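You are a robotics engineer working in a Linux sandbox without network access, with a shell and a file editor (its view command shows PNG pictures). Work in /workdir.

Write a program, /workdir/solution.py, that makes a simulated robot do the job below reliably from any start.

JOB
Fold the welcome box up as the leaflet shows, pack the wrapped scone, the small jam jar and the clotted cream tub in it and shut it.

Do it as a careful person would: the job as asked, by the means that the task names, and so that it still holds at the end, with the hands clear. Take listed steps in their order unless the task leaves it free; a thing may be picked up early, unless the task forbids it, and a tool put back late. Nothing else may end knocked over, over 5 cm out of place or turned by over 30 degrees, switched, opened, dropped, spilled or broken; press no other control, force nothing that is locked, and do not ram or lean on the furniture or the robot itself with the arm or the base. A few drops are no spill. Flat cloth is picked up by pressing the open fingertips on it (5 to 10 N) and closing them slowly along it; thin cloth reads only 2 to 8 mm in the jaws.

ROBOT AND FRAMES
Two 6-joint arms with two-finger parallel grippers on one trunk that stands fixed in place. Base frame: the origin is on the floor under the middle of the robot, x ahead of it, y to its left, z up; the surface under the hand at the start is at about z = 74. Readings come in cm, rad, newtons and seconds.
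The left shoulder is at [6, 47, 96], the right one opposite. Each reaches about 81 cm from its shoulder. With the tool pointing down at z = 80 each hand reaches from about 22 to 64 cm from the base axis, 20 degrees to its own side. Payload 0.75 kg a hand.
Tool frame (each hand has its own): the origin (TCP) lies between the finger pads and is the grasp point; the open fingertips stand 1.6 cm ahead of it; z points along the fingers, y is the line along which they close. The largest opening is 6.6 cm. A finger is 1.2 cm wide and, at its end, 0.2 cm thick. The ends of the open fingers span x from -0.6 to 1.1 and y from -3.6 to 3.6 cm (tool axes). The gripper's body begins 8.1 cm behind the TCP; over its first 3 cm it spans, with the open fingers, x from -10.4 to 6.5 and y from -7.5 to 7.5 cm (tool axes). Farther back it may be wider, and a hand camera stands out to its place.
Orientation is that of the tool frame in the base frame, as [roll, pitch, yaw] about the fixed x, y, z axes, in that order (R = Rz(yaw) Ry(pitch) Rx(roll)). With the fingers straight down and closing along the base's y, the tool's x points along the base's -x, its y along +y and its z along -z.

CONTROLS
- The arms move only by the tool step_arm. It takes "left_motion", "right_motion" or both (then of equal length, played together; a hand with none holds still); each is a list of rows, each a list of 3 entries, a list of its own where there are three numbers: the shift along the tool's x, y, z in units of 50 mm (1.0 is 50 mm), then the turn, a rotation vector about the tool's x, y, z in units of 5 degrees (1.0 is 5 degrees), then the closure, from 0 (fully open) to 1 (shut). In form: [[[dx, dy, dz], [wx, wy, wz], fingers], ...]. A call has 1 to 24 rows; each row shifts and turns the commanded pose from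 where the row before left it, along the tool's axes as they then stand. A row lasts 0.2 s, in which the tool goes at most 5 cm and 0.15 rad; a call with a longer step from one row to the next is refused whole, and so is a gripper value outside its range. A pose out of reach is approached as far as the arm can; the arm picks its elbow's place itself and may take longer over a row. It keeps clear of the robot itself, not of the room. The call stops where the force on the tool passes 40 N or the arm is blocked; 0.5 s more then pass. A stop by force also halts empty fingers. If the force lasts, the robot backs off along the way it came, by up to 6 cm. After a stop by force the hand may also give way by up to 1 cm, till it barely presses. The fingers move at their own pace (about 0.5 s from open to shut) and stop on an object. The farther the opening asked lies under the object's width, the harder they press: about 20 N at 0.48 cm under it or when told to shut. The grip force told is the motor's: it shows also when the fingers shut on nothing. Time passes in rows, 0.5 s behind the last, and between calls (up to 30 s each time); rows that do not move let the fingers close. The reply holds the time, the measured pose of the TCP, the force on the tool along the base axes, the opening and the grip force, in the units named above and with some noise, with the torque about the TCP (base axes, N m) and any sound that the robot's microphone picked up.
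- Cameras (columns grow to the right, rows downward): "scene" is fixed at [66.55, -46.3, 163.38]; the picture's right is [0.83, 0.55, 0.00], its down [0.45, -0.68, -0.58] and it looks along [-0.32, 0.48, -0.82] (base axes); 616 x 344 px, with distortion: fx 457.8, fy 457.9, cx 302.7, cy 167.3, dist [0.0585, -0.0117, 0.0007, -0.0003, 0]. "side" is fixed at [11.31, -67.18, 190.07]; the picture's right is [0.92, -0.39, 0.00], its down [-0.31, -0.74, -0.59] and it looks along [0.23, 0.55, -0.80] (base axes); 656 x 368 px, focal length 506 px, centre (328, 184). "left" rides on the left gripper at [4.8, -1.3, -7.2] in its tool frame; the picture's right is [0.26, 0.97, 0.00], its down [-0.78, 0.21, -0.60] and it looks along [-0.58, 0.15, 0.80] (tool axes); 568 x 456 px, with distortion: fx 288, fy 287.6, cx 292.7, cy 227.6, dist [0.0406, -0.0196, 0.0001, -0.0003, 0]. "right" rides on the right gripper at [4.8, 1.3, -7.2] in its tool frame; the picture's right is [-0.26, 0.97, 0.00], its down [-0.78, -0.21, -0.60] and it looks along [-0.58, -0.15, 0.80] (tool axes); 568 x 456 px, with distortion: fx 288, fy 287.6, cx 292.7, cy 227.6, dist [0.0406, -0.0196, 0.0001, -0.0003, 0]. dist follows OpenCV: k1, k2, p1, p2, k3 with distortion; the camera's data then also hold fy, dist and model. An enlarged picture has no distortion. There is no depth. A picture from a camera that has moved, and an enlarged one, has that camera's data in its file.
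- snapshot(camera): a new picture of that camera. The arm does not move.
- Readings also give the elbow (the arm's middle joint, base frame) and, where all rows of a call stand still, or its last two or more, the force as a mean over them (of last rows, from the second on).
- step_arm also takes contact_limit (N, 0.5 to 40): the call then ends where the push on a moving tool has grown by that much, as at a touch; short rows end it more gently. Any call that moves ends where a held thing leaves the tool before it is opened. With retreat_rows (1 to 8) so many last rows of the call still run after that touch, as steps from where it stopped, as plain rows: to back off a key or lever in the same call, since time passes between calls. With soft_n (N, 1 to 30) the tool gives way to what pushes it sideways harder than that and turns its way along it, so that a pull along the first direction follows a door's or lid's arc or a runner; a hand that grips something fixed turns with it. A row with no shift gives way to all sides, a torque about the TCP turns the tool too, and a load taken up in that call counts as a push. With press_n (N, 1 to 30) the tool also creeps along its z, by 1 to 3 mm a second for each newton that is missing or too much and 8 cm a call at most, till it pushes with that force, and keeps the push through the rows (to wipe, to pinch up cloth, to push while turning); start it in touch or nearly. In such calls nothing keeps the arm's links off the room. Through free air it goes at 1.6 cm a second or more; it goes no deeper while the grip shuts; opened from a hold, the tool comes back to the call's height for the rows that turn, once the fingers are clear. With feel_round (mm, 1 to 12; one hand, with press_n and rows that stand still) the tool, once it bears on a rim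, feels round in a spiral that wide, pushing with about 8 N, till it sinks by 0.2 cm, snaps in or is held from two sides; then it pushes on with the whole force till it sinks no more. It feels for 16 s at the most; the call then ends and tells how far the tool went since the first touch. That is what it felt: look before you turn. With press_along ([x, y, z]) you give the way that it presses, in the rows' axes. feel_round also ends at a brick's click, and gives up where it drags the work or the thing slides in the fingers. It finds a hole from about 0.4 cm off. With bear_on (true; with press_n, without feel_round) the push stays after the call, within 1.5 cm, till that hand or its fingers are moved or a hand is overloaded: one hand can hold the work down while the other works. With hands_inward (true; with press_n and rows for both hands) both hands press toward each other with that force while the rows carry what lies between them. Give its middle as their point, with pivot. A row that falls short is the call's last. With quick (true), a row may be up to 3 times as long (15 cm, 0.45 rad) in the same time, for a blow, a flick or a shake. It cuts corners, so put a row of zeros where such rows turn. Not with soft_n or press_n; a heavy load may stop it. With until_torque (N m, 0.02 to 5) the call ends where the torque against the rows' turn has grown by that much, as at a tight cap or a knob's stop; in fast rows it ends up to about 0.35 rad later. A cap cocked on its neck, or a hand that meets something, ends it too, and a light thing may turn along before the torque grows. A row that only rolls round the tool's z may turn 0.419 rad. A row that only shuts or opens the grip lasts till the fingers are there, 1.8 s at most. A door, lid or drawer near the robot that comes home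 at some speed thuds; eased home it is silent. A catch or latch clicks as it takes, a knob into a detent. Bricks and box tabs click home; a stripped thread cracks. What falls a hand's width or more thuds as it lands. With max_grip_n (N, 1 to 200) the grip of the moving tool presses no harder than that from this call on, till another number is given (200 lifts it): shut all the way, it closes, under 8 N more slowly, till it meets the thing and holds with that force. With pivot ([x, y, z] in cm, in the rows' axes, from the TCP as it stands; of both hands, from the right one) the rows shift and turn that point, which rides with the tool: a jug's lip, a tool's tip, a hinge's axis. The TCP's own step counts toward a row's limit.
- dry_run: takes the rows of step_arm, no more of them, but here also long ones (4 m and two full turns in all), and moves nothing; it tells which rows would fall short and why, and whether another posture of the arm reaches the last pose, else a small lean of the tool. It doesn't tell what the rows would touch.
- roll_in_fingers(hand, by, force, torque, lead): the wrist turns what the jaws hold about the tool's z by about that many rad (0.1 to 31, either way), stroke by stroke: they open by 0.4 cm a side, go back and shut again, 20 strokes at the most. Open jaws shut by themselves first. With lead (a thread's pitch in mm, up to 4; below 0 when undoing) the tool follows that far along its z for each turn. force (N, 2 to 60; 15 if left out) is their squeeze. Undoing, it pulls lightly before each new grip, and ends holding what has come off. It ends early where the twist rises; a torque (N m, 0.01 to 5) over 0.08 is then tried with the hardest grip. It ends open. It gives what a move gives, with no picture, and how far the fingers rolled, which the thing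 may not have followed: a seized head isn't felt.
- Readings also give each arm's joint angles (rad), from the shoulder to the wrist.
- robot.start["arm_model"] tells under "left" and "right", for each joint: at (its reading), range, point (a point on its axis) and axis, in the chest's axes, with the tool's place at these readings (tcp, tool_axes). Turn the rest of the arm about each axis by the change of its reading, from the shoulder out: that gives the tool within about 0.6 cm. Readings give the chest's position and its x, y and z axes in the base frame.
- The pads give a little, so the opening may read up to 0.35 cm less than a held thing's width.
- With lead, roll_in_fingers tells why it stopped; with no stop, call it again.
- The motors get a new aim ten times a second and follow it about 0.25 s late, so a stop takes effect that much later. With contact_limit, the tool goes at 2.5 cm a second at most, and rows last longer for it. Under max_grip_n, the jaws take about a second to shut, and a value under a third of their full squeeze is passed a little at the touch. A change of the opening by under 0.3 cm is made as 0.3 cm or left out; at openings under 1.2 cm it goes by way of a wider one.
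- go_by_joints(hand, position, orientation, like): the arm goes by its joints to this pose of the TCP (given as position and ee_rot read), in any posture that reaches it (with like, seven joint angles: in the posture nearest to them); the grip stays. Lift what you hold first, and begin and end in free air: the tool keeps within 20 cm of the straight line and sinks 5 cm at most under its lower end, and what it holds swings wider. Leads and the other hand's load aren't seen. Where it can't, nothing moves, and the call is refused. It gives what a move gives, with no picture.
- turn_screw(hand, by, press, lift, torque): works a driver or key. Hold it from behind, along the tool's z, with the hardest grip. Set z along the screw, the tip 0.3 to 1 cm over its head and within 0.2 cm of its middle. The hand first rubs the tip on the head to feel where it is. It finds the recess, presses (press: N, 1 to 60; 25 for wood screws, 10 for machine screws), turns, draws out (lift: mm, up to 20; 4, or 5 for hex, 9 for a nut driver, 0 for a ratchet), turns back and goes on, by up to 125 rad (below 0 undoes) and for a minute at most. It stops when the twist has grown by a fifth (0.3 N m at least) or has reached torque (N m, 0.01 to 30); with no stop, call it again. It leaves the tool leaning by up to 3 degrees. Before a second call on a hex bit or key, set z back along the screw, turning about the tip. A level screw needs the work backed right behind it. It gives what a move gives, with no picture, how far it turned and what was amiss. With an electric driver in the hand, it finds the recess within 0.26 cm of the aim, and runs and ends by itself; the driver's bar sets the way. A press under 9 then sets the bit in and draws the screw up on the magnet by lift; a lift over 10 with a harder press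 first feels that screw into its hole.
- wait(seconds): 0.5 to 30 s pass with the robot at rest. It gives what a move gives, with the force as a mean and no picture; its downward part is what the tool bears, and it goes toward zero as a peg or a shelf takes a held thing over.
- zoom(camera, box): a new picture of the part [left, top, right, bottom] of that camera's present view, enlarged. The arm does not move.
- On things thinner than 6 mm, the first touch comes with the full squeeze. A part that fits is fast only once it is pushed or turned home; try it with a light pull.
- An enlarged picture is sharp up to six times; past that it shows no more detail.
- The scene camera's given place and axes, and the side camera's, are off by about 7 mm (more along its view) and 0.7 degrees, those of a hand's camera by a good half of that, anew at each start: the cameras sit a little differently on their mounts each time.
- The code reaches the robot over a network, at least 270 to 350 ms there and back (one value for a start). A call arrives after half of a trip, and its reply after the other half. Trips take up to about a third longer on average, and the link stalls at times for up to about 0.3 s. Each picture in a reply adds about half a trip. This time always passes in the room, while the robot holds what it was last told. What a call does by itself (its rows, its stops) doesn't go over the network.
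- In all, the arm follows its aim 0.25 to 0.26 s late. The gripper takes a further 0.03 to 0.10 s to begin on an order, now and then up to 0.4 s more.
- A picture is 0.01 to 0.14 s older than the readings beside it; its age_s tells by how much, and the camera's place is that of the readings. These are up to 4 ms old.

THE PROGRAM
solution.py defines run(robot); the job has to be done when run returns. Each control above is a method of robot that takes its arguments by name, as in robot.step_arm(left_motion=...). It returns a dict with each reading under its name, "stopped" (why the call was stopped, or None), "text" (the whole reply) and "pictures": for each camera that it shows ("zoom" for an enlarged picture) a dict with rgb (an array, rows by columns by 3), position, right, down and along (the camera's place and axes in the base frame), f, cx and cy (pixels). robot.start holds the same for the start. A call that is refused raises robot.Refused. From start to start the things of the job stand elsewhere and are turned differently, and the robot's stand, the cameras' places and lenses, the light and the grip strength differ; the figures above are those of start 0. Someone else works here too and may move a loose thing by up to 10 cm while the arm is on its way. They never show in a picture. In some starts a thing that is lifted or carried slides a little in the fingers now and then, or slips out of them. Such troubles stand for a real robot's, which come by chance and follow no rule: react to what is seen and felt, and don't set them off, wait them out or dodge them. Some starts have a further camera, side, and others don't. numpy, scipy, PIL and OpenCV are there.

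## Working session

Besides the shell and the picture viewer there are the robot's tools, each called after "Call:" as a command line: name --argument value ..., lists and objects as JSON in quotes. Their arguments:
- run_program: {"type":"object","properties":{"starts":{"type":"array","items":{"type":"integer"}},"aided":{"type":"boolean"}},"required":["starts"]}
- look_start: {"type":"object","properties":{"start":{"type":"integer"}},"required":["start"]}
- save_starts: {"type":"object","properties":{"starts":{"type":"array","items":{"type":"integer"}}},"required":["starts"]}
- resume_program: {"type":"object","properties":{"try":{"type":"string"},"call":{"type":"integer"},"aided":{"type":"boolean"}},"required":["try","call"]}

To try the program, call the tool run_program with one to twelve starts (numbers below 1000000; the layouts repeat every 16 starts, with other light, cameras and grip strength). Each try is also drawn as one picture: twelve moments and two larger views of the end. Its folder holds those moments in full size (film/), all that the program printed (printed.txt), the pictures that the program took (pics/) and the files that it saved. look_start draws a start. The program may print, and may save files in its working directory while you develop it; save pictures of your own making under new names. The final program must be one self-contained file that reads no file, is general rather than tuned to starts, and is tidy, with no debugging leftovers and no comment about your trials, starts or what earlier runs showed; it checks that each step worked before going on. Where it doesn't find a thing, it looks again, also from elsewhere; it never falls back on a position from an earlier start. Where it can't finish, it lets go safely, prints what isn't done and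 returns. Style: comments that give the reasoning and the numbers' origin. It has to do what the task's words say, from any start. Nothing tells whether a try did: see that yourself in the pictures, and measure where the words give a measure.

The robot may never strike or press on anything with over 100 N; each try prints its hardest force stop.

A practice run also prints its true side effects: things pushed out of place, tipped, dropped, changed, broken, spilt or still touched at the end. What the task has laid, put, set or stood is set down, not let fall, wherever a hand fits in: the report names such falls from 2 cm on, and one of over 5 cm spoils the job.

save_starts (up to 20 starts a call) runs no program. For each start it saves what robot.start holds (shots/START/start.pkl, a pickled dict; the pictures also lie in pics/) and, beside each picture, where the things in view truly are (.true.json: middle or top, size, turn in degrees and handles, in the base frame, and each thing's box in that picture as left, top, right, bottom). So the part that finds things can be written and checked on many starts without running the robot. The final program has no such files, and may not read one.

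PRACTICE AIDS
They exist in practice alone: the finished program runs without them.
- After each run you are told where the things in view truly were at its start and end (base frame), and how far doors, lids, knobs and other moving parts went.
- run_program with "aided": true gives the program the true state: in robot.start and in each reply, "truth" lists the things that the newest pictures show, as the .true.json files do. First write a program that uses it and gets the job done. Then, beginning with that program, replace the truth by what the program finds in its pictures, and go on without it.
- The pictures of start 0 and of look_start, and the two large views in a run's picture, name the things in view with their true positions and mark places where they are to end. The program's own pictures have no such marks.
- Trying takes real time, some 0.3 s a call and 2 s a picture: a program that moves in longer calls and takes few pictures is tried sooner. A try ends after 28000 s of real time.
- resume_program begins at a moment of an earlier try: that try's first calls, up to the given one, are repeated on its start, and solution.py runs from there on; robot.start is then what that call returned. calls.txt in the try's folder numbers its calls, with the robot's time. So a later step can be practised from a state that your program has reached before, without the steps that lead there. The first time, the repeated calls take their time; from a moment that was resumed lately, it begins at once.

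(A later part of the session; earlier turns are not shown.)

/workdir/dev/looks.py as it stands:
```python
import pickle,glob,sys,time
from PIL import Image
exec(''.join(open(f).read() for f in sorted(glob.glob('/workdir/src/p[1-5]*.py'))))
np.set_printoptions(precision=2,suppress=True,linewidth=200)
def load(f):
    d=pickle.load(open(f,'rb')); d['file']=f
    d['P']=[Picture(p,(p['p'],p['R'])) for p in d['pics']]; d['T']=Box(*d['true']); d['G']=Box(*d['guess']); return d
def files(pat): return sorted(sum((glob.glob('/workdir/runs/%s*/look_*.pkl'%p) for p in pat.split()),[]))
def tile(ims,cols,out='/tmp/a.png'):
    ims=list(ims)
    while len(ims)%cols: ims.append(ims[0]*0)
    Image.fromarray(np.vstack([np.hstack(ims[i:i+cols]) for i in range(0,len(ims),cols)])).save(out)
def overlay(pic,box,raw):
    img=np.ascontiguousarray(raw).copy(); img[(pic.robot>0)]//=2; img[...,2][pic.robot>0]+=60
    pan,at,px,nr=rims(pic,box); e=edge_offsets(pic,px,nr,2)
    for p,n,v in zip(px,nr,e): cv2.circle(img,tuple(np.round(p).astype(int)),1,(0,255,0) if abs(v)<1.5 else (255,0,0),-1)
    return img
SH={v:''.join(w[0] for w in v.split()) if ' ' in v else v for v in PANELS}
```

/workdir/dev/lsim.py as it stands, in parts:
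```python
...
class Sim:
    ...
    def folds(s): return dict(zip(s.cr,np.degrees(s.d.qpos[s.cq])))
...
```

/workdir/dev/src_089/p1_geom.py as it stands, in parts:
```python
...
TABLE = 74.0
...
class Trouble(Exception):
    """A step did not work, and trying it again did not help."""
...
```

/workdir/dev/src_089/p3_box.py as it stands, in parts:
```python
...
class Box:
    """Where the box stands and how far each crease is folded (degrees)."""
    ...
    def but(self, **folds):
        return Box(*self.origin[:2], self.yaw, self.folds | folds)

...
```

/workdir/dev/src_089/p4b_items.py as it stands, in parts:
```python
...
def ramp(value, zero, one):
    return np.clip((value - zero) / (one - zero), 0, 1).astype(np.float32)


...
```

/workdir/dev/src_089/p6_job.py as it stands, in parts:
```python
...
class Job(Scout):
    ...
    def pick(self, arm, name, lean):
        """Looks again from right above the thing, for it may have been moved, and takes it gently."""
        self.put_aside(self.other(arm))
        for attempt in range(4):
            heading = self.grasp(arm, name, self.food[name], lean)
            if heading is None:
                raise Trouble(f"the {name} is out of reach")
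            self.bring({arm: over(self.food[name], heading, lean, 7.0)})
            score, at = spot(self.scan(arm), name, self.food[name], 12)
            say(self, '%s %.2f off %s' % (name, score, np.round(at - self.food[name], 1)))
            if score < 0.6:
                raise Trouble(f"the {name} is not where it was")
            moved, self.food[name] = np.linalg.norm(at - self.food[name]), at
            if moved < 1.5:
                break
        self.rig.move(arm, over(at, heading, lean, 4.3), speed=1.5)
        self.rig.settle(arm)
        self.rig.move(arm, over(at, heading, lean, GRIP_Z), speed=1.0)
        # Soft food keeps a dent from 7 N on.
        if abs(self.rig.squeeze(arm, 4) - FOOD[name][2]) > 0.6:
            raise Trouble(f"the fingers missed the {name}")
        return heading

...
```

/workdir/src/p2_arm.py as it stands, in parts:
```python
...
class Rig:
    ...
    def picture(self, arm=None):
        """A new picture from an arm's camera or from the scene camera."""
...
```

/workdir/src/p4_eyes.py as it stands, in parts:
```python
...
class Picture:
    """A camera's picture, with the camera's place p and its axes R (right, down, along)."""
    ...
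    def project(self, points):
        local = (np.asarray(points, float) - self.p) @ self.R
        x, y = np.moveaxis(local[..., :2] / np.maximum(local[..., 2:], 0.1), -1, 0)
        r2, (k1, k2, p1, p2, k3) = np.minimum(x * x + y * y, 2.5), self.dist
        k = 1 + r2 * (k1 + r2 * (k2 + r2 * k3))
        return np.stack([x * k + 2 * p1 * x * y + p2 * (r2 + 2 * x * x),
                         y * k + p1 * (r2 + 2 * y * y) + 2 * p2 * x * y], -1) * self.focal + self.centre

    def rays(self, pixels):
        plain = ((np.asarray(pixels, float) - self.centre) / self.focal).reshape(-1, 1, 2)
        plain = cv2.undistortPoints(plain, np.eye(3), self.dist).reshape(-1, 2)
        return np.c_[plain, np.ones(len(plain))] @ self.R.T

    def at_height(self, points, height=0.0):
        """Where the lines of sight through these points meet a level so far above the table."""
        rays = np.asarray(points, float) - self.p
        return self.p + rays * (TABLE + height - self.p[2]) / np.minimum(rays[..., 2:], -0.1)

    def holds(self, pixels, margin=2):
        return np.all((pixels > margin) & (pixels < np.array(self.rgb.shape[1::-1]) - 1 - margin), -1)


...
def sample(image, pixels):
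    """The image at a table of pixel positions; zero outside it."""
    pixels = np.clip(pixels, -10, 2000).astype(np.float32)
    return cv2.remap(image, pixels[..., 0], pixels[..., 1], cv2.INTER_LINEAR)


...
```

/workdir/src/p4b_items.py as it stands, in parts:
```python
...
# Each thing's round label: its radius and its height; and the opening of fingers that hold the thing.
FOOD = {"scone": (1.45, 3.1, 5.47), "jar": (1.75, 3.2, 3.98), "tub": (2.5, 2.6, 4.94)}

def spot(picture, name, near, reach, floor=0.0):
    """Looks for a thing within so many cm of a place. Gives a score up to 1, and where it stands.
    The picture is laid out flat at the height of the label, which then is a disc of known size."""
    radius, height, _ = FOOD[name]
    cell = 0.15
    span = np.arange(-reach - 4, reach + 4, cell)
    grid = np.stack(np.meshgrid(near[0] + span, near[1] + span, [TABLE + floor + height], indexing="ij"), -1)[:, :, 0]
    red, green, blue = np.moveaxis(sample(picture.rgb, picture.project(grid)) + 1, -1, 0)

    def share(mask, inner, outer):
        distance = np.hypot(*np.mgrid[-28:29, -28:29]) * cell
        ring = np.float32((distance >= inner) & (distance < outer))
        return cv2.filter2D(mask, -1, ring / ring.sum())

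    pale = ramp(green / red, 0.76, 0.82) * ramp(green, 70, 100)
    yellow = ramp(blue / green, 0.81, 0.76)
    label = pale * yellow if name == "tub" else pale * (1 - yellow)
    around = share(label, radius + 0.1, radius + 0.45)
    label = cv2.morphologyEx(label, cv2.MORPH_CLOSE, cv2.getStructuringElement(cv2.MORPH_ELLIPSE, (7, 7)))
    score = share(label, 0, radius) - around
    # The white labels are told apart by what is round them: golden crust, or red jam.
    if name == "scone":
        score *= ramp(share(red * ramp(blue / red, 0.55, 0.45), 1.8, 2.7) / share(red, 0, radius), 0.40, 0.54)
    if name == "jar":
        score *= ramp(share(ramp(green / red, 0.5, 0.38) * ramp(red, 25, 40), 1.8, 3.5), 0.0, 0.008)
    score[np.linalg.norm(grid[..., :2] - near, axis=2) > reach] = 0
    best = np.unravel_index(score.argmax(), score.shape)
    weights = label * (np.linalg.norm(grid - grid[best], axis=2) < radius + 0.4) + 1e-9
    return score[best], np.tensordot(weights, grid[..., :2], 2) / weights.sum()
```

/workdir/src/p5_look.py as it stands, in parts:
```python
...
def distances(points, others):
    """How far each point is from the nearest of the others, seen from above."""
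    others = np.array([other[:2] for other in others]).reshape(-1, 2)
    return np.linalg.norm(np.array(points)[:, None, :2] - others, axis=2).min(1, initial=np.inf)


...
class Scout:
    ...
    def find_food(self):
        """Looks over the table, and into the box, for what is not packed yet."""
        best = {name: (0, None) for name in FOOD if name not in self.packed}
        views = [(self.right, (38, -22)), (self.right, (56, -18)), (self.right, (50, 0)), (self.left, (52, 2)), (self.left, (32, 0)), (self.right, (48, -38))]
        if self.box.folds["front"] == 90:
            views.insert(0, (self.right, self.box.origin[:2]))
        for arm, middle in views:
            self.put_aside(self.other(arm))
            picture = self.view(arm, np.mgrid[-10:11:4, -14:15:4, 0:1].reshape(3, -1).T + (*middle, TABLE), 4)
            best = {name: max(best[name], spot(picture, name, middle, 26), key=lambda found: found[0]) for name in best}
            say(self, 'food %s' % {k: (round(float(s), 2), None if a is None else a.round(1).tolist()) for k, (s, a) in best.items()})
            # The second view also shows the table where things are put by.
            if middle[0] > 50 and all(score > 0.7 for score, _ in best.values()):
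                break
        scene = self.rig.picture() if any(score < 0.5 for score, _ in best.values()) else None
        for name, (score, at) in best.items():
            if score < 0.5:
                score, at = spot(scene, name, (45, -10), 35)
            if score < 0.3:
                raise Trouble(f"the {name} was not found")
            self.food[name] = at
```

View /tmp/a.png

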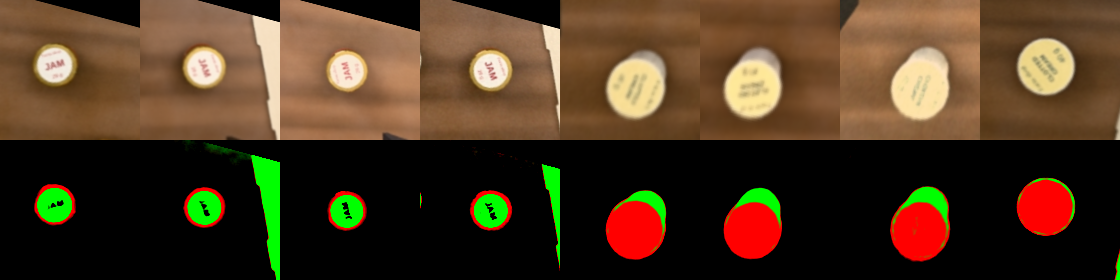

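```bash
cd /workdir; python3 - <<'E'
p='src/p4b_items.py'; s=open(p).read()
s=s.replace('"tub": (2.5, 2.6, 4.94)','"tub": (2.7, 2.6, 4.94)')
a=s.index("    # The white labels are told apart"); b=s.index("    score[np.linalg")
s=s[:a]+'''    # The white labels are told apart by what is round them: golden crust, or red jam and the lid's gold rim.
    crust = ramp(share(red * ramp(blue / red, 0.55, 0.45), 1.8, 2.7) / share(red, 0, 1.45), 0.40, 0.54)
    if name == "scone":
        score *= crust
    if name == "jar":
        score *= np.maximum(ramp(share(ramp(green / red, 0.5, 0.38) * ramp(red, 25, 40), 1.8, 3.5), 0.0, 0.008),
                            ramp(share(pale * yellow, 1.75, 2.1) - share(pale * yellow, 2.3, 2.7), 0.1, 0.3))
'''+s[b:]
s=s.replace('''    crust = ramp(share(red * ramp(blue / red, 0.55, 0.45), 1.8, 2.7) / share(red, 0, 1.45), 0.40, 0.54)
    if name == "scone":
        score *= crust
''','''    if name == "scone":
        score *= ramp(share(red * ramp(blue / red, 0.55, 0.45), 1.8, 2.7) / share(red, 0, radius), 0.40, 0.54)
''')
open(p,'w').write(s)
E
python3 dev/spots.py; cat > dev/spots2.py <<'E'
"""hover and in-box pictures of earlier runs, also with casts"""
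import json,re,os
exec(open('/workdir/dev/looks.py').read())
def cast(rgb,g): return (np.clip((rgb/255.)*np.array(g),0,1)*255).astype(np.uint8)
CASTS={'as is':(1,1,1),'bright':(1.3,1.3,1.3),'blue':(1.2,1.3,1.42),'orange':(1.15,1.03,0.96),'dim':(.8,.8,.8)}
res={}
for run in sorted(glob.glob('/workdir/runs/089*')+glob.glob('/workdir/runs/083*')):
    calls=open(run+'/calls.txt').read().split('\n')
    log=open(run+'/log.txt').read()
    # pictures are numbered by the call in calls.txt; the program counts its own
    pics=sorted(glob.glob(run+'/pics/*_right.png'),key=lambda f:int(os.path.basename(f).split('_')[0]))
    def load_(f,g,bal=None):
        d=json.load(open(f[:-4]+'.json')); d['rgb']=cast(np.asarray(Image.open(f).convert('RGB')),g); return Picture(d,None,bal)
    bal={k:np.median([load_(f,g).balance for f in pics[1:8]],0) for k,g in CASTS.items()}
    for f in pics:
        pic=load_(f,(1,1,1),bal['as is'])
        if pic.p[2]>TABLE+20.5: continue
        ahead=pic.at_height(pic.p+pic.rays([[290,130]]),3)[0,:2]
        for n in FOOD:
            s,at=spot(pic,n,ahead,2.5)
            if s>0.55:
                for k,g in CASTS.items():
                    p=load_(f,g,bal[k]); s2,at2=spot(p,n,ahead,2.5)
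                    others=max(spot(p,m,at,1.5)[0] for m in FOOD if m!=n)
                    res.setdefault((n,k),[]).append((s2,np.linalg.norm(at2-at),others,f[14:]))
for k,v in sorted(res.items()):
    a=np.array([x[:3] for x in v]); print(k,len(v),'score',np.percentile(a[:,0],[0,10,50]),'shift %.2f other %.2f'%(a[:,1].max(),a[:,2].max()),min(v)[3])
E
python3 dev/spots2.py
```

```text
scone 33 median 0.98 low [(0.9, '14', 'right'), (0.92, '117', 'right'), (0.94, '126', 'right'), (0.94, '131', 'right'), (0.95, '110', 'right')]
   false [(0.49, '9', 'right', [49.0, -17.0]), (0.49, '130', 'right', [46.0, -21.0]), (0.38, '139', 'right', [45.0, -18.0]), (0.37, '131', 'left', [47.0, -11.0])]
jar 35 median 0.95 low [(0.82, '102', 'right'), (0.83, '130', 'right'), (0.86, '118', 'right'), (0.88, '6', 'left'), (0.89, '111', 'right')]
   false [(0.46, '116', 'right', [21.0, -23.0]), (0.38, '102', 'left', [45.0, 3.0]), (0.09, '133', 'left', [45.0, -14.0]), (0.08, '5', 'left', [61.0, 12.0])]
tub 39 median 0.92 low [(0.65, '14', 'right'), (0.67, '110', 'right'), (0.73, '126', 'right'), (0.8, '7', 'right'), (0.82, '11', 'right')]
   false [(0.35, '121', 'left', [62.0, 3.0]), (0.34, '5', 'left', [62.0, 10.0]), (0.32, '122', 'right', [66.0, -15.0]), (0.32, '101', 'left', [62.0, 10.0])]
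('jar', 'as is') 29 score [0.72 0.83 0.96] shift 0.00 other 1.00 089_start10/pics/587_right.png
('jar', 'blue') 29 score [0.72 0.84 0.95] shift 0.07 other 1.00 089_start10/pics/587_right.png
('jar', 'bright') 29 score [0.72 0.84 0.95] shift 0.07 other 1.00 089_start10/pics/587_right.png
('jar', 'dim') 29 score [0.72 0.83 0.96] shift 0.19 other 1.00 089_start10/pics/587_right.png
('jar', 'orange') 29 score [0.72 0.83 0.95] shift 0.08 other 1.00 089_start10/pics/587_right.png
('scone', 'as is') 30 score [0.84 0.92 0.96] shift 0.00 other 0.73 089_start11/pics/799_right.png
('scone', 'blue') 30 score [0.84 0.92 0.97] shift 0.08 other 0.73 089_start11/pics/799_right.png
('scone', 'bright') 30 score [0.84 0.93 0.97] shift 0.08 other 0.73 089_start11/pics/799_right.png
('scone', 'dim') 30 score [0.84 0.92 0.96] shift 0.01 other 0.73 089_start11/pics/799_right.png
('scone', 'orange') 30 score [0.84 0.92 0.97] shift 0.08 other 0.73 089_start11/pics/799_right.png
('tub', 'as is') 33 score [0.57 0.83 0.92] shift 0.00 other 0.17 083_start4/pics/503_right.png
('tub', 'blue') 33 score [0.08 0.14 0.77] shift 0.58 other 0.56 089_start12/pics/213_right.png
('tub', 'bright') 33 score [0.16 0.32 0.78] shift 1.38 other 0.48 083_start2/pics/094_right.png
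('tub', 'dim') 33 score [0.41 0.84 0.92] shift 0.67 other 0.16 083_start4/pics/503_right.png
('tub', 'orange') 33 score [0.58 0.78 0.89] shift 0.20 other 0.18 083_start4/pics/503_right.png
```

```bash
cd /workdir; cat > src/p4b_items.py <<'E'


# ---------------------------------------------------------------- seeing the food

# Each thing's round label: its radius and its height; and the opening of fingers that hold the thing.
FOOD = {"scone": (1.45, 3.1, 5.47), "jar": (1.75, 3.2, 3.98), "tub": (2.7, 2.6, 4.94)}


def spot(picture, name, near, reach, floor=0.0):
    """Looks for a thing within so many cm of a place. Gives a score up to 1, and where it stands.
    The picture is laid out flat at the height of the label, which then is a disc of known size."""
    radius, height, _ = FOOD[name]
    cell = 0.15
    span = np.arange(-reach - 4, reach + 4, cell)
    grid = np.stack(np.meshgrid(near[0] + span, near[1] + span, [TABLE + floor + height], indexing="ij"), -1)[:, :, 0]
    red, green, blue = np.moveaxis(sample(picture.rgb, picture.project(grid)) + 1, -1, 0)

    def share(mask, inner, outer):
        distance = np.hypot(*np.mgrid[-28:29, -28:29]) * cell
        ring = np.float32((distance >= inner) & (distance < outer))
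        return cv2.filter2D(mask, -1, ring / ring.sum())

    def disc(label, likely):
        around = share(label, radius + 0.1, radius + 0.45)
        # The print on the label is filled in.
        label = cv2.morphologyEx(label, cv2.MORPH_CLOSE, cv2.getStructuringElement(cv2.MORPH_ELLIPSE, (7, 7)))
        score = (share(label, 0, radius) - around) * likely * (np.linalg.norm(grid[..., :2] - near, axis=2) < reach)
        best = np.unravel_index(score.argmax(), score.shape)
        weights = label * (np.linalg.norm(grid - grid[best], axis=2) < radius + 0.4) + 1e-9
        return score[best], np.tensordot(weights, grid[..., :2], 2) / weights.sum()

    pale = ramp(green / red, 0.76, 0.82) * ramp(green, 70, 100)
    yellow, golden = ramp(blue / green, 0.81, 0.76), ramp(blue / red, 0.53, 0.45)
    if name == "tub":
        # Glare washes the yellow out, but no other pale disc is as large.
        return max(disc(pale * yellow * (1 - golden), 1), disc(pale * (1 - golden), 1), key=lambda found: found[0])
    # The white labels are told apart by what is round them: a wide crust, or a narrow gold rim and red jam.
    white = pale * (1 - yellow)
    crust = ramp(share(red * golden, 2.2, 2.6) / share(red, 0, 1.45), 0.45, 0.6)
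    jam = ramp(share(ramp(green / red, 0.5, 0.38) * ramp(red, 25, 40), 1.8, 3.5), 0.0, 0.008)
    rim = ramp(share(pale * yellow, 1.75, 2.1), 0.1, 0.3)
    return disc(white, crust if name == "scone" else np.maximum(jam, rim) * (1 - crust))
E
python3 dev/spots.py; python3 dev/spots2.py
```

```text
scone 33 median 0.98 low [(0.9, '14', 'right'), (0.92, '117', 'right'), (0.94, '126', 'right'), (0.94, '131', 'right'), (0.95, '110', 'right')]
   false [(0.3, '131', 'left', [47.0, -11.0]), (0.21, '115', 'left', [48.0, -8.0]), (0.17, '130', 'right', [46.0, -21.0]), (0.17, '139', 'right', [59.0, -26.0])]
jar 35 median 0.93 low [(0.76, '5', 'right'), (0.81, '108', 'right'), (0.82, '102', 'right'), (0.83, '124', 'right'), (0.83, '130', 'right')]
   false [(0.52, '112', 'right', [55.0, -17.0]), (0.51, '118', 'left', [45.0, -12.0]), (0.46, '116', 'right', [21.0, -23.0]), (0.38, '102', 'left', [45.0, 3.0])]
tub 39 median 0.93 low [(0.66, '14', 'right'), (0.67, '110', 'right'), (0.73, '126', 'right'), (0.81, '7', 'right'), (0.83, '1', 'right')]
   false [(0.65, '12', 'right', [57.0, -18.0]), (0.64, '113', 'left', [62.0, 7.0]), (0.59, '120', 'right', [37.0, -6.0]), (0.58, '0', 'left', [40.0, 3.0])]
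('jar', 'as is') 27 score [0.8  0.85 0.96] shift 0.00 other 0.56 089_start9/pics/610_right.png
('jar', 'blue') 27 score [0.81 0.85 0.95] shift 0.07 other 0.61 089_start9/pics/610_right.png
('jar', 'bright') 27 score [0.59 0.81 0.94] shift 0.07 other 0.63 083_start15/pics/073_right.png
('jar', 'dim') 27 score [0.81 0.85 0.96] shift 0.19 other 0.54 089_start9/pics/610_right.png
('jar', 'orange') 27 score [0.8  0.85 0.96] shift 0.08 other 0.60 089_start9/pics/610_right.png
('scone', 'as is') 29 score [0.56 0.71 0.96] shift 0.00 other 0.39 089_start9/pics/606_right.png
('scone', 'blue') 29 score [0.57 0.83 0.96] shift 0.10 other 0.39 089_start9/pics/606_right.png
('scone', 'bright') 29 score [0.63 0.84 0.96] shift 0.10 other 0.39 089_start9/pics/606_right.png
('scone', 'dim') 29 score [0.56 0.71 0.96] shift 0.01 other 0.39 089_start9/pics/606_right.png
('scone', 'orange') 29 score [0.56 0.81 0.96] shift 0.08 other 0.39 089_start9/pics/606_right.png
('tub', 'as is') 34 score [0.56 0.79 0.95] shift 0.00 other 0.99 089_start11/pics/813_right.png
('tub', 'blue') 34 score [0.41 0.64 0.94] shift 0.49 other 0.99 083_start4/pics/845_right.png
('tub', 'bright') 34 score [0.41 0.63 0.95] shift 1.51 other 0.99 083_start4/pics/845_right.png
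('tub', 'dim') 34 score [0.41 0.82 0.95] shift 0.71 other 0.99 083_start4/pics/503_right.png
('tub', 'orange') 34 score [0.58 0.75 0.96] shift 0.21 other 0.99 083_start4/pics/503_right.png
```

```bash
cd /workdir; cat > /tmp/s3.py <<'E'
import json,re,os
exec(open('/workdir/dev/looks.py').read())
V={}
def meas(pic,n,at):
    r=np.array([0.3,0.8,1.2,1.9,2.1,2.3,2.5,2.7])[:,None]; a=np.linspace(0,6.28,40)[None]
    pts=np.stack([at[0]+r*np.cos(a),at[1]+r*np.sin(a),0*a*r+TABLE+FOOD[n][1]],-1)
    red,green,blue=np.moveaxis(sample(pic.rgb,pic.project(pts))+1,-1,0)
    g=(red*ramp(blue/red,.53,.45)).mean(1)/red[:3].mean()
    g2=(red*ramp(blue/red,.53,.45)*ramp(green/red,.45,.55)).mean(1)/red[:3].mean()
    V.setdefault(n,[]).append([g[3:].mean(),g[4:7].mean(),g[5:7].mean(),g2[3:].mean(),g2[4:7].mean(),g2[5:7].mean()])
for run in sorted(glob.glob('/workdir/runs/089*')+glob.glob('/workdir/runs/083*')):
    pics=sorted(glob.glob(run+'/pics/*_right.png'),key=lambda f:int(os.path.basename(f).split('_')[0]))
    def load_(f,bal=None):
        d=json.load(open(f[:-4]+'.json')); d['rgb']=np.asarray(Image.open(f).convert('RGB')); return Picture(d,None,bal)
    bal=np.median([load_(f).balance for f in pics[1:8]],0)
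    for f in pics:
        pic=load_(f,bal)
        if pic.p[2]>TABLE+20.5: continue
        ahead=pic.at_height(pic.p+pic.rays([[290,130]]),3)[0,:2]
        s={n:spot(pic,n,ahead,2.5) for n in ('scone','jar')}; n=max(s,key=lambda n:s[n][0])
        if s[n][0]>0.5: meas(pic,n,s[n][1])
for d in glob.glob('/workdir/shots/*'):
    pic=Picture(pickle.load(open(d+'/start.pkl','rb'))['pictures']['right'])
    for n in ('scone','jar'):
        s,at=spot(pic,n,(45,-10),28)
        if s>0.7: meas(pic,n,at)
for n,v in V.items(): print(n,len(v)); print(np.percentile(v,[0,5,50,95,100],axis=0))
E
python3 /tmp/s3.py
```

```text
scone 78
[[0.49 0.52 0.44 0.49 0.52 0.44]
 [0.52 0.54 0.46 0.52 0.54 0.46]
 [0.74 0.76 0.72 0.74 0.76 0.72]
 [0.85 0.89 0.85 0.85 0.89 0.85]
 [0.92 0.96 0.94 0.92 0.96 0.94]]
jar 75
[[0.17 0.19 0.1  0.14 0.16 0.06]
 [0.22 0.23 0.18 0.21 0.22 0.16]
 [0.46 0.44 0.4  0.43 0.42 0.36]
 [0.53 0.51 0.48 0.51 0.5  0.45]
 [0.56 0.56 0.52 0.55 0.53 0.52]]
```

```bash
cd /workdir; sed -i 's|    g=(red\*ramp(blue/red,.53,.45)).mean(1)/red\[:3\].mean()|    g=(green-blue).mean(1)/green[:3].mean()|; s|    g2=.*|    g2=(red+green-2*blue).mean(1)/(2*green[:3].mean())|' /tmp/s3.py; python3 /tmp/s3.py
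```

```text
scone 78
[[0.2  0.21 0.19 0.28 0.3  0.26]
 [0.27 0.28 0.25 0.37 0.38 0.34]
 [0.32 0.33 0.31 0.44 0.45 0.43]
 [0.37 0.38 0.36 0.49 0.51 0.49]
 [0.38 0.39 0.37 0.5  0.52 0.51]]
jar 75
[[0.16 0.14 0.09 0.23 0.21 0.16]
 [0.19 0.16 0.13 0.26 0.24 0.2 ]
 [0.21 0.2  0.16 0.3  0.29 0.25]
 [0.26 0.25 0.21 0.35 0.34 0.3 ]
 [0.28 0.29 0.25 0.37 0.36 0.33]]
```

```bash
cd /workdir; python3 - <<'E'
p='src/p4b_items.py'; s=open(p).read()
s=s.replace('''        score = (share(label, 0, radius) - around) * likely * (np.linalg.norm(grid[..., :2] - near, axis=2) < reach)
''','''        within = np.minimum(share(label, 0, radius), share(label, radius - 0.3, radius - 0.05))
        score = (within - around) * likely * (np.linalg.norm(grid[..., :2] - near, axis=2) < reach)
''')
a=s.index('    if name == "tub":')
s=s[:a]+'''    if name == "tub":
        # Glare may wash the yellow out, but no other pale disc is as large.
        return max(disc(pale * yellow * (1 - golden), 1), disc(pale * (1 - golden), 0.8), key=lambda found: found[0])
    # The white labels are also told apart by what is round them: golden crust, or red jam and the lid's gold rim.
    if name == "scone":
        return disc(pale * (1 - yellow), ramp(share(red * golden, 1.8, 2.7) / share(red, 0, radius), 0.36, 0.50))
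    jam = share(ramp(green / red, 0.5, 0.38) * ramp(red, 25, 40), 1.8, 3.5)
    return disc(pale * (1 - yellow), np.maximum(ramp(jam, 0.0, 0.008), ramp(share(pale * yellow, 1.75, 2.1), 0.1, 0.3)))
'''
open(p,'w').write(s)
E
python3 dev/spots.py; sed -i 's/if s>0.55:/if s>0.55 and s==max(spot(pic,m,ahead,2.5)[0] for m in FOOD):/' dev/spots2.py; python3 dev/spots2.py
```

```text
scone 33 median 0.98 low [(0.9, '14', 'right'), (0.91, '131', 'right'), (0.92, '117', 'right'), (0.93, '115', 'right'), (0.94, '126', 'right')]
   false [(0.73, '130', 'right', [46.0, -21.0]), (0.68, '9', 'right', [49.0, -17.0]), (0.52, '139', 'right', [45.0, -18.0]), (0.5, '6', 'left', [51.0, -3.0])]
jar 35 median 0.94 low [(0.53, '102', 'right'), (0.57, '130', 'right'), (0.67, '118', 'right'), (0.72, '6', 'left'), (0.76, '111', 'right')]
   false [(0.52, '112', 'right', [55.0, -17.0]), (0.48, '118', 'left', [45.0, -12.0]), (0.39, '116', 'right', [21.0, -23.0]), (0.3, '102', 'left', [45.0, 3.0])]
tub 39 median 0.85 low [(0.66, '14', 'right'), (0.67, '110', 'right'), (0.71, '102', 'right'), (0.73, '126', 'right'), (0.73, '8', 'right')]
   false [(0.37, '115', 'left', [45.0, 5.0]), (0.36, '128', 'left', [40.0, 3.0]), (0.36, '12', 'right', [40.0, 3.0]), (0.36, '10', 'left', [53.0, -2.0])]
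('jar', 'as is') 26 score [0.57 0.66 0.96] shift 0.00 other 0.56 083_start2/pics/666_right.png
('jar', 'blue') 26 score [0.63 0.66 0.95] shift 0.07 other 0.62 083_start2/pics/666_right.png
('jar', 'bright') 26 score [0.63 0.67 0.95] shift 0.07 other 0.82 089_start13/pics/069_right.png
('jar', 'dim') 26 score [0.57 0.66 0.96] shift 0.25 other 0.56 083_start2/pics/666_right.png
('jar', 'orange') 26 score [0.57 0.66 0.96] shift 0.05 other 0.56 083_start2/pics/666_right.png
('scone', 'as is') 30 score [0.82 0.91 0.97] shift 0.00 other 0.40 089_start9/pics/597_right.png
('scone', 'blue') 30 score [0.82 0.92 0.97] shift 0.03 other 0.40 089_start9/pics/597_right.png
('scone', 'bright') 30 score [0.82 0.93 0.97] shift 0.04 other 0.41 089_start9/pics/597_right.png
('scone', 'dim') 30 score [0.82 0.91 0.97] shift 0.01 other 0.40 089_start9/pics/597_right.png
('scone', 'orange') 30 score [0.82 0.91 0.97] shift 0.00 other 0.40 089_start9/pics/597_right.png
('tub', 'as is') 32 score [0.58 0.67 0.78] shift 0.00 other 0.19 083_start2/pics/701_right.png
('tub', 'blue') 32 score [0.34 0.56 0.75] shift 0.45 other 0.50 083_start4/pics/845_right.png
('tub', 'bright') 32 score [0.33 0.54 0.77] shift 0.34 other 0.53 083_start4/pics/845_right.png
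('tub', 'dim') 32 score [0.52 0.66 0.78] shift 0.11 other 0.19 089_start9/pics/635_right.png
('tub', 'orange') 32 score [0.58 0.66 0.78] shift 0.10 other 0.22 083_start2/pics/701_right.png
```

```bash
cd /workdir; cat > /tmp/s4.py <<'E'
import json,re,os
exec(open('/workdir/dev/looks.py').read())
V={}
rr=np.arange(1.1,3.2,0.1)
def meas(pic,n,at,floor=0):
    r=rr[:,None]; a=np.linspace(0,6.28,60)[None]
    pts=np.stack([at[0]+r*np.cos(a),at[1]+r*np.sin(a),0*a*r+TABLE+FOOD[n][1]],-1)
    red,green,blue=np.moveaxis(sample(pic.rgb,pic.project(pts))+1,-1,0)
    pale = ramp(green / red, 0.76, 0.82) * ramp(green, 70, 100); yellow, golden = ramp(blue / green, 0.81, 0.76), ramp(blue / red, 0.53, 0.45)
    for k,m in (('white',pale*(1-yellow)),('yellow',pale*yellow),('cream',pale*yellow*(1-golden)),('pale',pale*(1-golden))): V.setdefault((n,k),[]).append(m.mean(1))
for f in files('089'):
    d=pickle.load(open(f,'rb'))
    if int(f[-8:-4])>500: continue
    for p in d['pics']:
        pic=Picture(p,(p['p'],p['R']))
        for n,c in d['items'].items():
            if np.linalg.norm(c-pic.p)<42 and pic.holds(pic.project(c),40):
                s,at=spot(pic,n,c[:2],1)
                if s>0.4: meas(pic,n,at)
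print('r           ',' '.join('%3.1f'%r for r in rr))
for k,v in sorted(V.items()):
    if k in (('scone','white'),('jar','white'),('jar','yellow'),('tub','cream'),('tub','pale')):
        for q in (10,50,90): print('%5s %6s'%k,' '.join('%3.0f'%(100*x) for x in np.percentile(v,q,axis=0)),len(v))
E
python3 /tmp/s4.py
```

```text
r            1.1 1.2 1.3 1.4 1.5 1.6 1.7 1.8 1.9 2.0 2.1 2.2 2.3 2.4 2.5 2.6 2.7 2.8 2.9 3.0 3.1
  jar  white 100 100 100  99  98  84  59   5   0   0   0   0   0   0   0   0   0   0   0   0   0 36
  jar  white 100 100 100 100 100 100  83  19   0   0   0   0   0   0   0   0   0   0   0   0   0 36
  jar  white 100 100 100 100 100 100  96  56  47  32  31  31  30  29  29  28  27  26  24  21  19 36
  jar yellow   0   0   0   0   0   0   4  26  29  28  25  20  16   6   2   0   0   0   0   0   0 36
  jar yellow   0   0   0   0   0   0  14  80  56  43  34  27  21  17  13   6   2   1   0   0   0 36
  jar yellow   0   0   0   1   1  14  37  89  91  63  41  32  27  22  18  14   6   4   4   7   9 36
scone  white  98  97  95  89   6   0   0   0   0   0   0   0   0   0   0   0   0   0   0   0   0 58
scone  white 100 100 100 100  29   0   0   0   0   0   0   0   0   0   0   0   0   0   0   0   0 58
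scone  white 100 100 100 100  55   8   1   0   0   0   0   0   0   0   0   0   0   1   1   1   2 58
  tub  cream 100 100 100 100 100 100 100 100 100 100 100 100 100  99  93  61  11   1   0   0   0 36
  tub  cream 100 100 100 100 100 100 100 100 100 100 100 100 100 100  98  80  30   5   2   1   0 36
  tub  cream 100 100 100 100 100 100 100 100 100 100 100 100 100 100 100  88  54  15   5   3   2 36
  tub   pale 100 100 100 100 100 100 100 100 100 100 100 100 100 100  99  91  53  36  27  24  23 36
  tub   pale 100 100 100 100 100 100 100 100 100 100 100 100 100 100 100  99  72  42  34  28  25 36
  tub   pale 100 100 100 100 100 100 100 100 100 100 100 100 100 100 100 100  88  53  37  31  27 36
```

```bash
cd /workdir; python3 - <<'E'
p='src/p4b_items.py'; s=open(p).read()
s=s.replace('''        within = np.minimum(share(label, 0, radius), share(label, radius - 0.3, radius - 0.05))
        score = (within - around) * likely''','''        score = (share(label, 0, radius) - around) * likely''')
s=s.replace("0.36, 0.50))","0.40, 0.54))").replace('"tub": (2.7,','"tub": (2.65,')
s=s.replace('''    return disc(pale * (1 - yellow), np.maximum(ramp(jam, 0.0, 0.008), ramp(share(pale * yellow, 1.75, 2.1), 0.1, 0.3)))
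''','''    rim = share(pale * yellow, 1.75, 2.1) - share(pale * yellow, 2.3, 2.7)
    return disc(pale * (1 - yellow), np.maximum(ramp(jam, 0.0, 0.008), ramp(rim, 0.1, 0.3)))
''')
open(p,'w').write(s)
p='src/p5_look.py'; s=open(p).read()
s=s.replace('''        best = {name: (0, None) for name in FOOD if name not in self.packed}
''','''        # A thing that was set down in the box may be hidden there. It stays unless it clearly shows elsewhere.
        best = {name: (0.0 if at is None or distances([at], [self.box.origin])[0] > 6 else 0.6, at)
                for name, at in self.food.items() if name not in self.packed}
''')
open(p,'w').write(s)
p='src/p6_job.py'; s=open(p).read()
s=s.replace('''            if score < 0.6:
                raise Trouble(f"the {name} is not where it was")
            moved, self.food[name] = np.linalg.norm(at - self.food[name]), at
''','''            moved = np.linalg.norm(at - self.food[name])
            if score < (0.4 if moved < 1.5 else 0.6):
                raise Trouble(f"the {name} is not where it was")
            self.food[name] = at
''')
open(p,'w').write(s)
E
python3 dev/spots.py; python3 dev/spots2.py; dev/l.sh 089_start6 170 | grep -n -A7 "near back ear\|near front ear" | head -70
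```

```text
scone 33 median 0.98 low [(0.9, '14', 'right'), (0.92, '117', 'right'), (0.94, '126', 'right'), (0.94, '131', 'right'), (0.95, '110', 'right')]
   false [(0.48, '130', 'right', [46.0, -21.0]), (0.46, '9', 'right', [49.0, -17.0]), (0.36, '131', 'left', [47.0, -11.0]), (0.35, '139', 'right', [45.0, -18.0])]
jar 35 median 0.95 low [(0.82, '102', 'right'), (0.83, '130', 'right'), (0.86, '118', 'right'), (0.88, '6', 'left'), (0.89, '111', 'right')]
   false [(0.46, '116', 'right', [21.0, -23.0]), (0.38, '102', 'left', [45.0, 3.0]), (0.09, '133', 'left', [45.0, -14.0]), (0.08, '5', 'left', [61.0, 12.0])]
tub 39 median 0.91 low [(0.56, '14', 'right'), (0.6, '110', 'right'), (0.64, '126', 'right'), (0.7, '7', 'right'), (0.76, '1', 'right')]
   false [(0.54, '12', 'right', [57.0, -18.0]), (0.53, '113', 'left', [62.0, 7.0]), (0.46, '1', 'left', [62.0, 6.0]), (0.46, '0', 'left', [40.0, 3.0])]
('jar', 'as is') 27 score [0.8  0.85 0.96] shift 0.00 other 0.48 089_start9/pics/610_right.png
('jar', 'blue') 27 score [0.81 0.86 0.95] shift 0.07 other 0.56 089_start9/pics/610_right.png
('jar', 'bright') 27 score [0.81 0.86 0.95] shift 0.07 other 0.57 089_start9/pics/610_right.png
('jar', 'dim') 27 score [0.81 0.85 0.96] shift 0.19 other 0.48 089_start9/pics/610_right.png
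('jar', 'orange') 27 score [0.8  0.85 0.96] shift 0.08 other 0.50 089_start9/pics/610_right.png
('scone', 'as is') 30 score [0.84 0.92 0.96] shift 0.00 other 0.73 089_start11/pics/799_right.png
('scone', 'blue') 30 score [0.84 0.92 0.97] shift 0.08 other 0.73 089_start11/pics/799_right.png
('scone', 'bright') 30 score [0.84 0.93 0.97] shift 0.08 other 0.73 089_start11/pics/799_right.png
('scone', 'dim') 30 score [0.84 0.92 0.96] shift 0.01 other 0.73 089_start11/pics/799_right.png
('scone', 'orange') 30 score [0.84 0.92 0.97] shift 0.08 other 0.73 089_start11/pics/799_right.png
('tub', 'as is') 33 score [0.56 0.82 0.93] shift 0.00 other 0.17 083_start4/pics/503_right.png
('tub', 'blue') 33 score [0.36 0.66 0.75] shift 1.17 other 0.56 083_start4/pics/845_right.png
('tub', 'bright') 33 score [0.41 0.65 0.79] shift 1.56 other 0.48 083_start4/pics/845_right.png
('tub', 'dim') 33 score [0.42 0.86 0.94] shift 0.90 other 0.16 083_start4/pics/503_right.png
('tub', 'orange') 33 score [0.58 0.77 0.92] shift 0.13 other 0.18 083_start4/pics/503_right.png
56:[340 t=739] fold the near back ear
57-  #349 look 0.85 err(0.29 -0.10 0.1) 
58-  #369 look 0.73 err(0.17 0.11 0.1) nbe-64
59-  => box(39.5 2.6 0.4) nfe=-41
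60:[369 t=809] fold the near back ear
61-  #377 look 0.74 err(0.15 -0.11 0.3) nbe-64
62-  #396 look 0.73 err(0.43 0.22 0.1) nbe-92
63-  => box(39.6 2.4 0.5) nfe=-41
64:[396 t=873] fold the near back ear
65-  #404 look 0.74 err(0.31 -0.11 0.4) nbe-91
66-  #425 look 0.77 err(0.15 -0.01 -0.2) 
67-  => box(40.0 2.3 1.3) nfe=-41
68:[425 t=941] fold the near front ear
69-  #434 look 0.75 err(0.02 0.02 -0.2) 
70-  #454 look 0.74 err(0.26 0.08 0.4) nfe-63
71-  => box(40.3 2.5 0.7)
72:[454 t=1012] fold the near front ear
73-  #463 look 0.67 err(0.12 0.08 -0.0) nfe-63
74-  #482 look 0.68 err(0.15 0.15 0.3) nfe-61
75-  => box(40.5 2.5 0.6)
76:[482 t=1080] fold the near front ear
77-  #492 look 0.72 err(0.29 0.40 -0.4) nfe-61
78-  #511 look 0.71 err(0.21 0.04 0.2) nfe-63
79-  => box(39.5 3.0 -0.4)
80:[511 t=1147] fold the near front ear
81-  #520 look 0.71 err(0.21 0.30 -0.6) nfe-63
82-  #539 look 0.73 err(0.44 0.09 0.0) nfe-64
83-  => box(39.6 3.0 -0.5)
84:[539 t=1211] fold the near front ear
85-  #548 look 0.69 err(0.30 0.30 -0.7) nfe-64
86-  #567 look 0.71 err(0.37 -0.03 0.5) nfe-63
87-  => box(40.0 3.1 -1.3)
88:[567 t=1276] fold the near front ear
89-  #576 look 0.61 err(0.12 0.12 -0.2) nfe-63
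90-  #595 look 0.71 err(0.06 0.16 0.5) nfe-5
91-  => box(40.4 3.1 -1.5)
92-[595 t=1342] raise the front
93-  #604 look 0.75 err(0.37 0.18 -0.7) 
94-  #616 pinched tip[2.77, -15.89, 4.1] F[0, -1, 1] w0.22 box(37.5 -5.7 0.4) front=24 top=6 inner=5
95-  #619 curl tip[2.8, -12.95, 3.57] F[-10, -5, 4] w0.22 box(37.5 -5.7 0.4) front=7 top=10 inner=93
```

```bash
cd /workdir; python3 - <<'E'
p='src/p5_look.py'; s=open(p).read()
a=s.index('        scene = self.rig.picture() if any')
s=s[:a]+'''        for name, found in best.items():
            if found[0] < 0.6:
                found = max(found, spot(self.rig.picture(), name, (45, -10), 35), key=lambda found: found[0])
            if found[0] < 0.3:
                raise Trouble(f"the {name} was not found")
            self.food[name] = found[1]
'''
open(p,'w').write(s)
E
cat > /tmp/v2.py <<'E'
exec(open('/workdir/dev/looks.py').read())
ims=[]
for n in sys.argv[2:]:
    d=load(glob.glob('/workdir/runs/%s*/look_%04d.pkl'%(sys.argv[1],int(n)))[0]); F=Box(*d['found'])
    for P,p in zip(d['P'],d['pics']):
        ims+= [overlay(P,F,p['rgb']),overlay(P,F.but(**{k:d['T'].folds[k] for k in d['tag'].split(',')}),p['rgb'])]
tile([cv2.resize(i,None,fx=.8,fy=.8,interpolation=cv2.INTER_AREA) for i in ims],4)
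E
python3 /tmp/v2.py 089_start6 369 454
```

```text
(no output)
```

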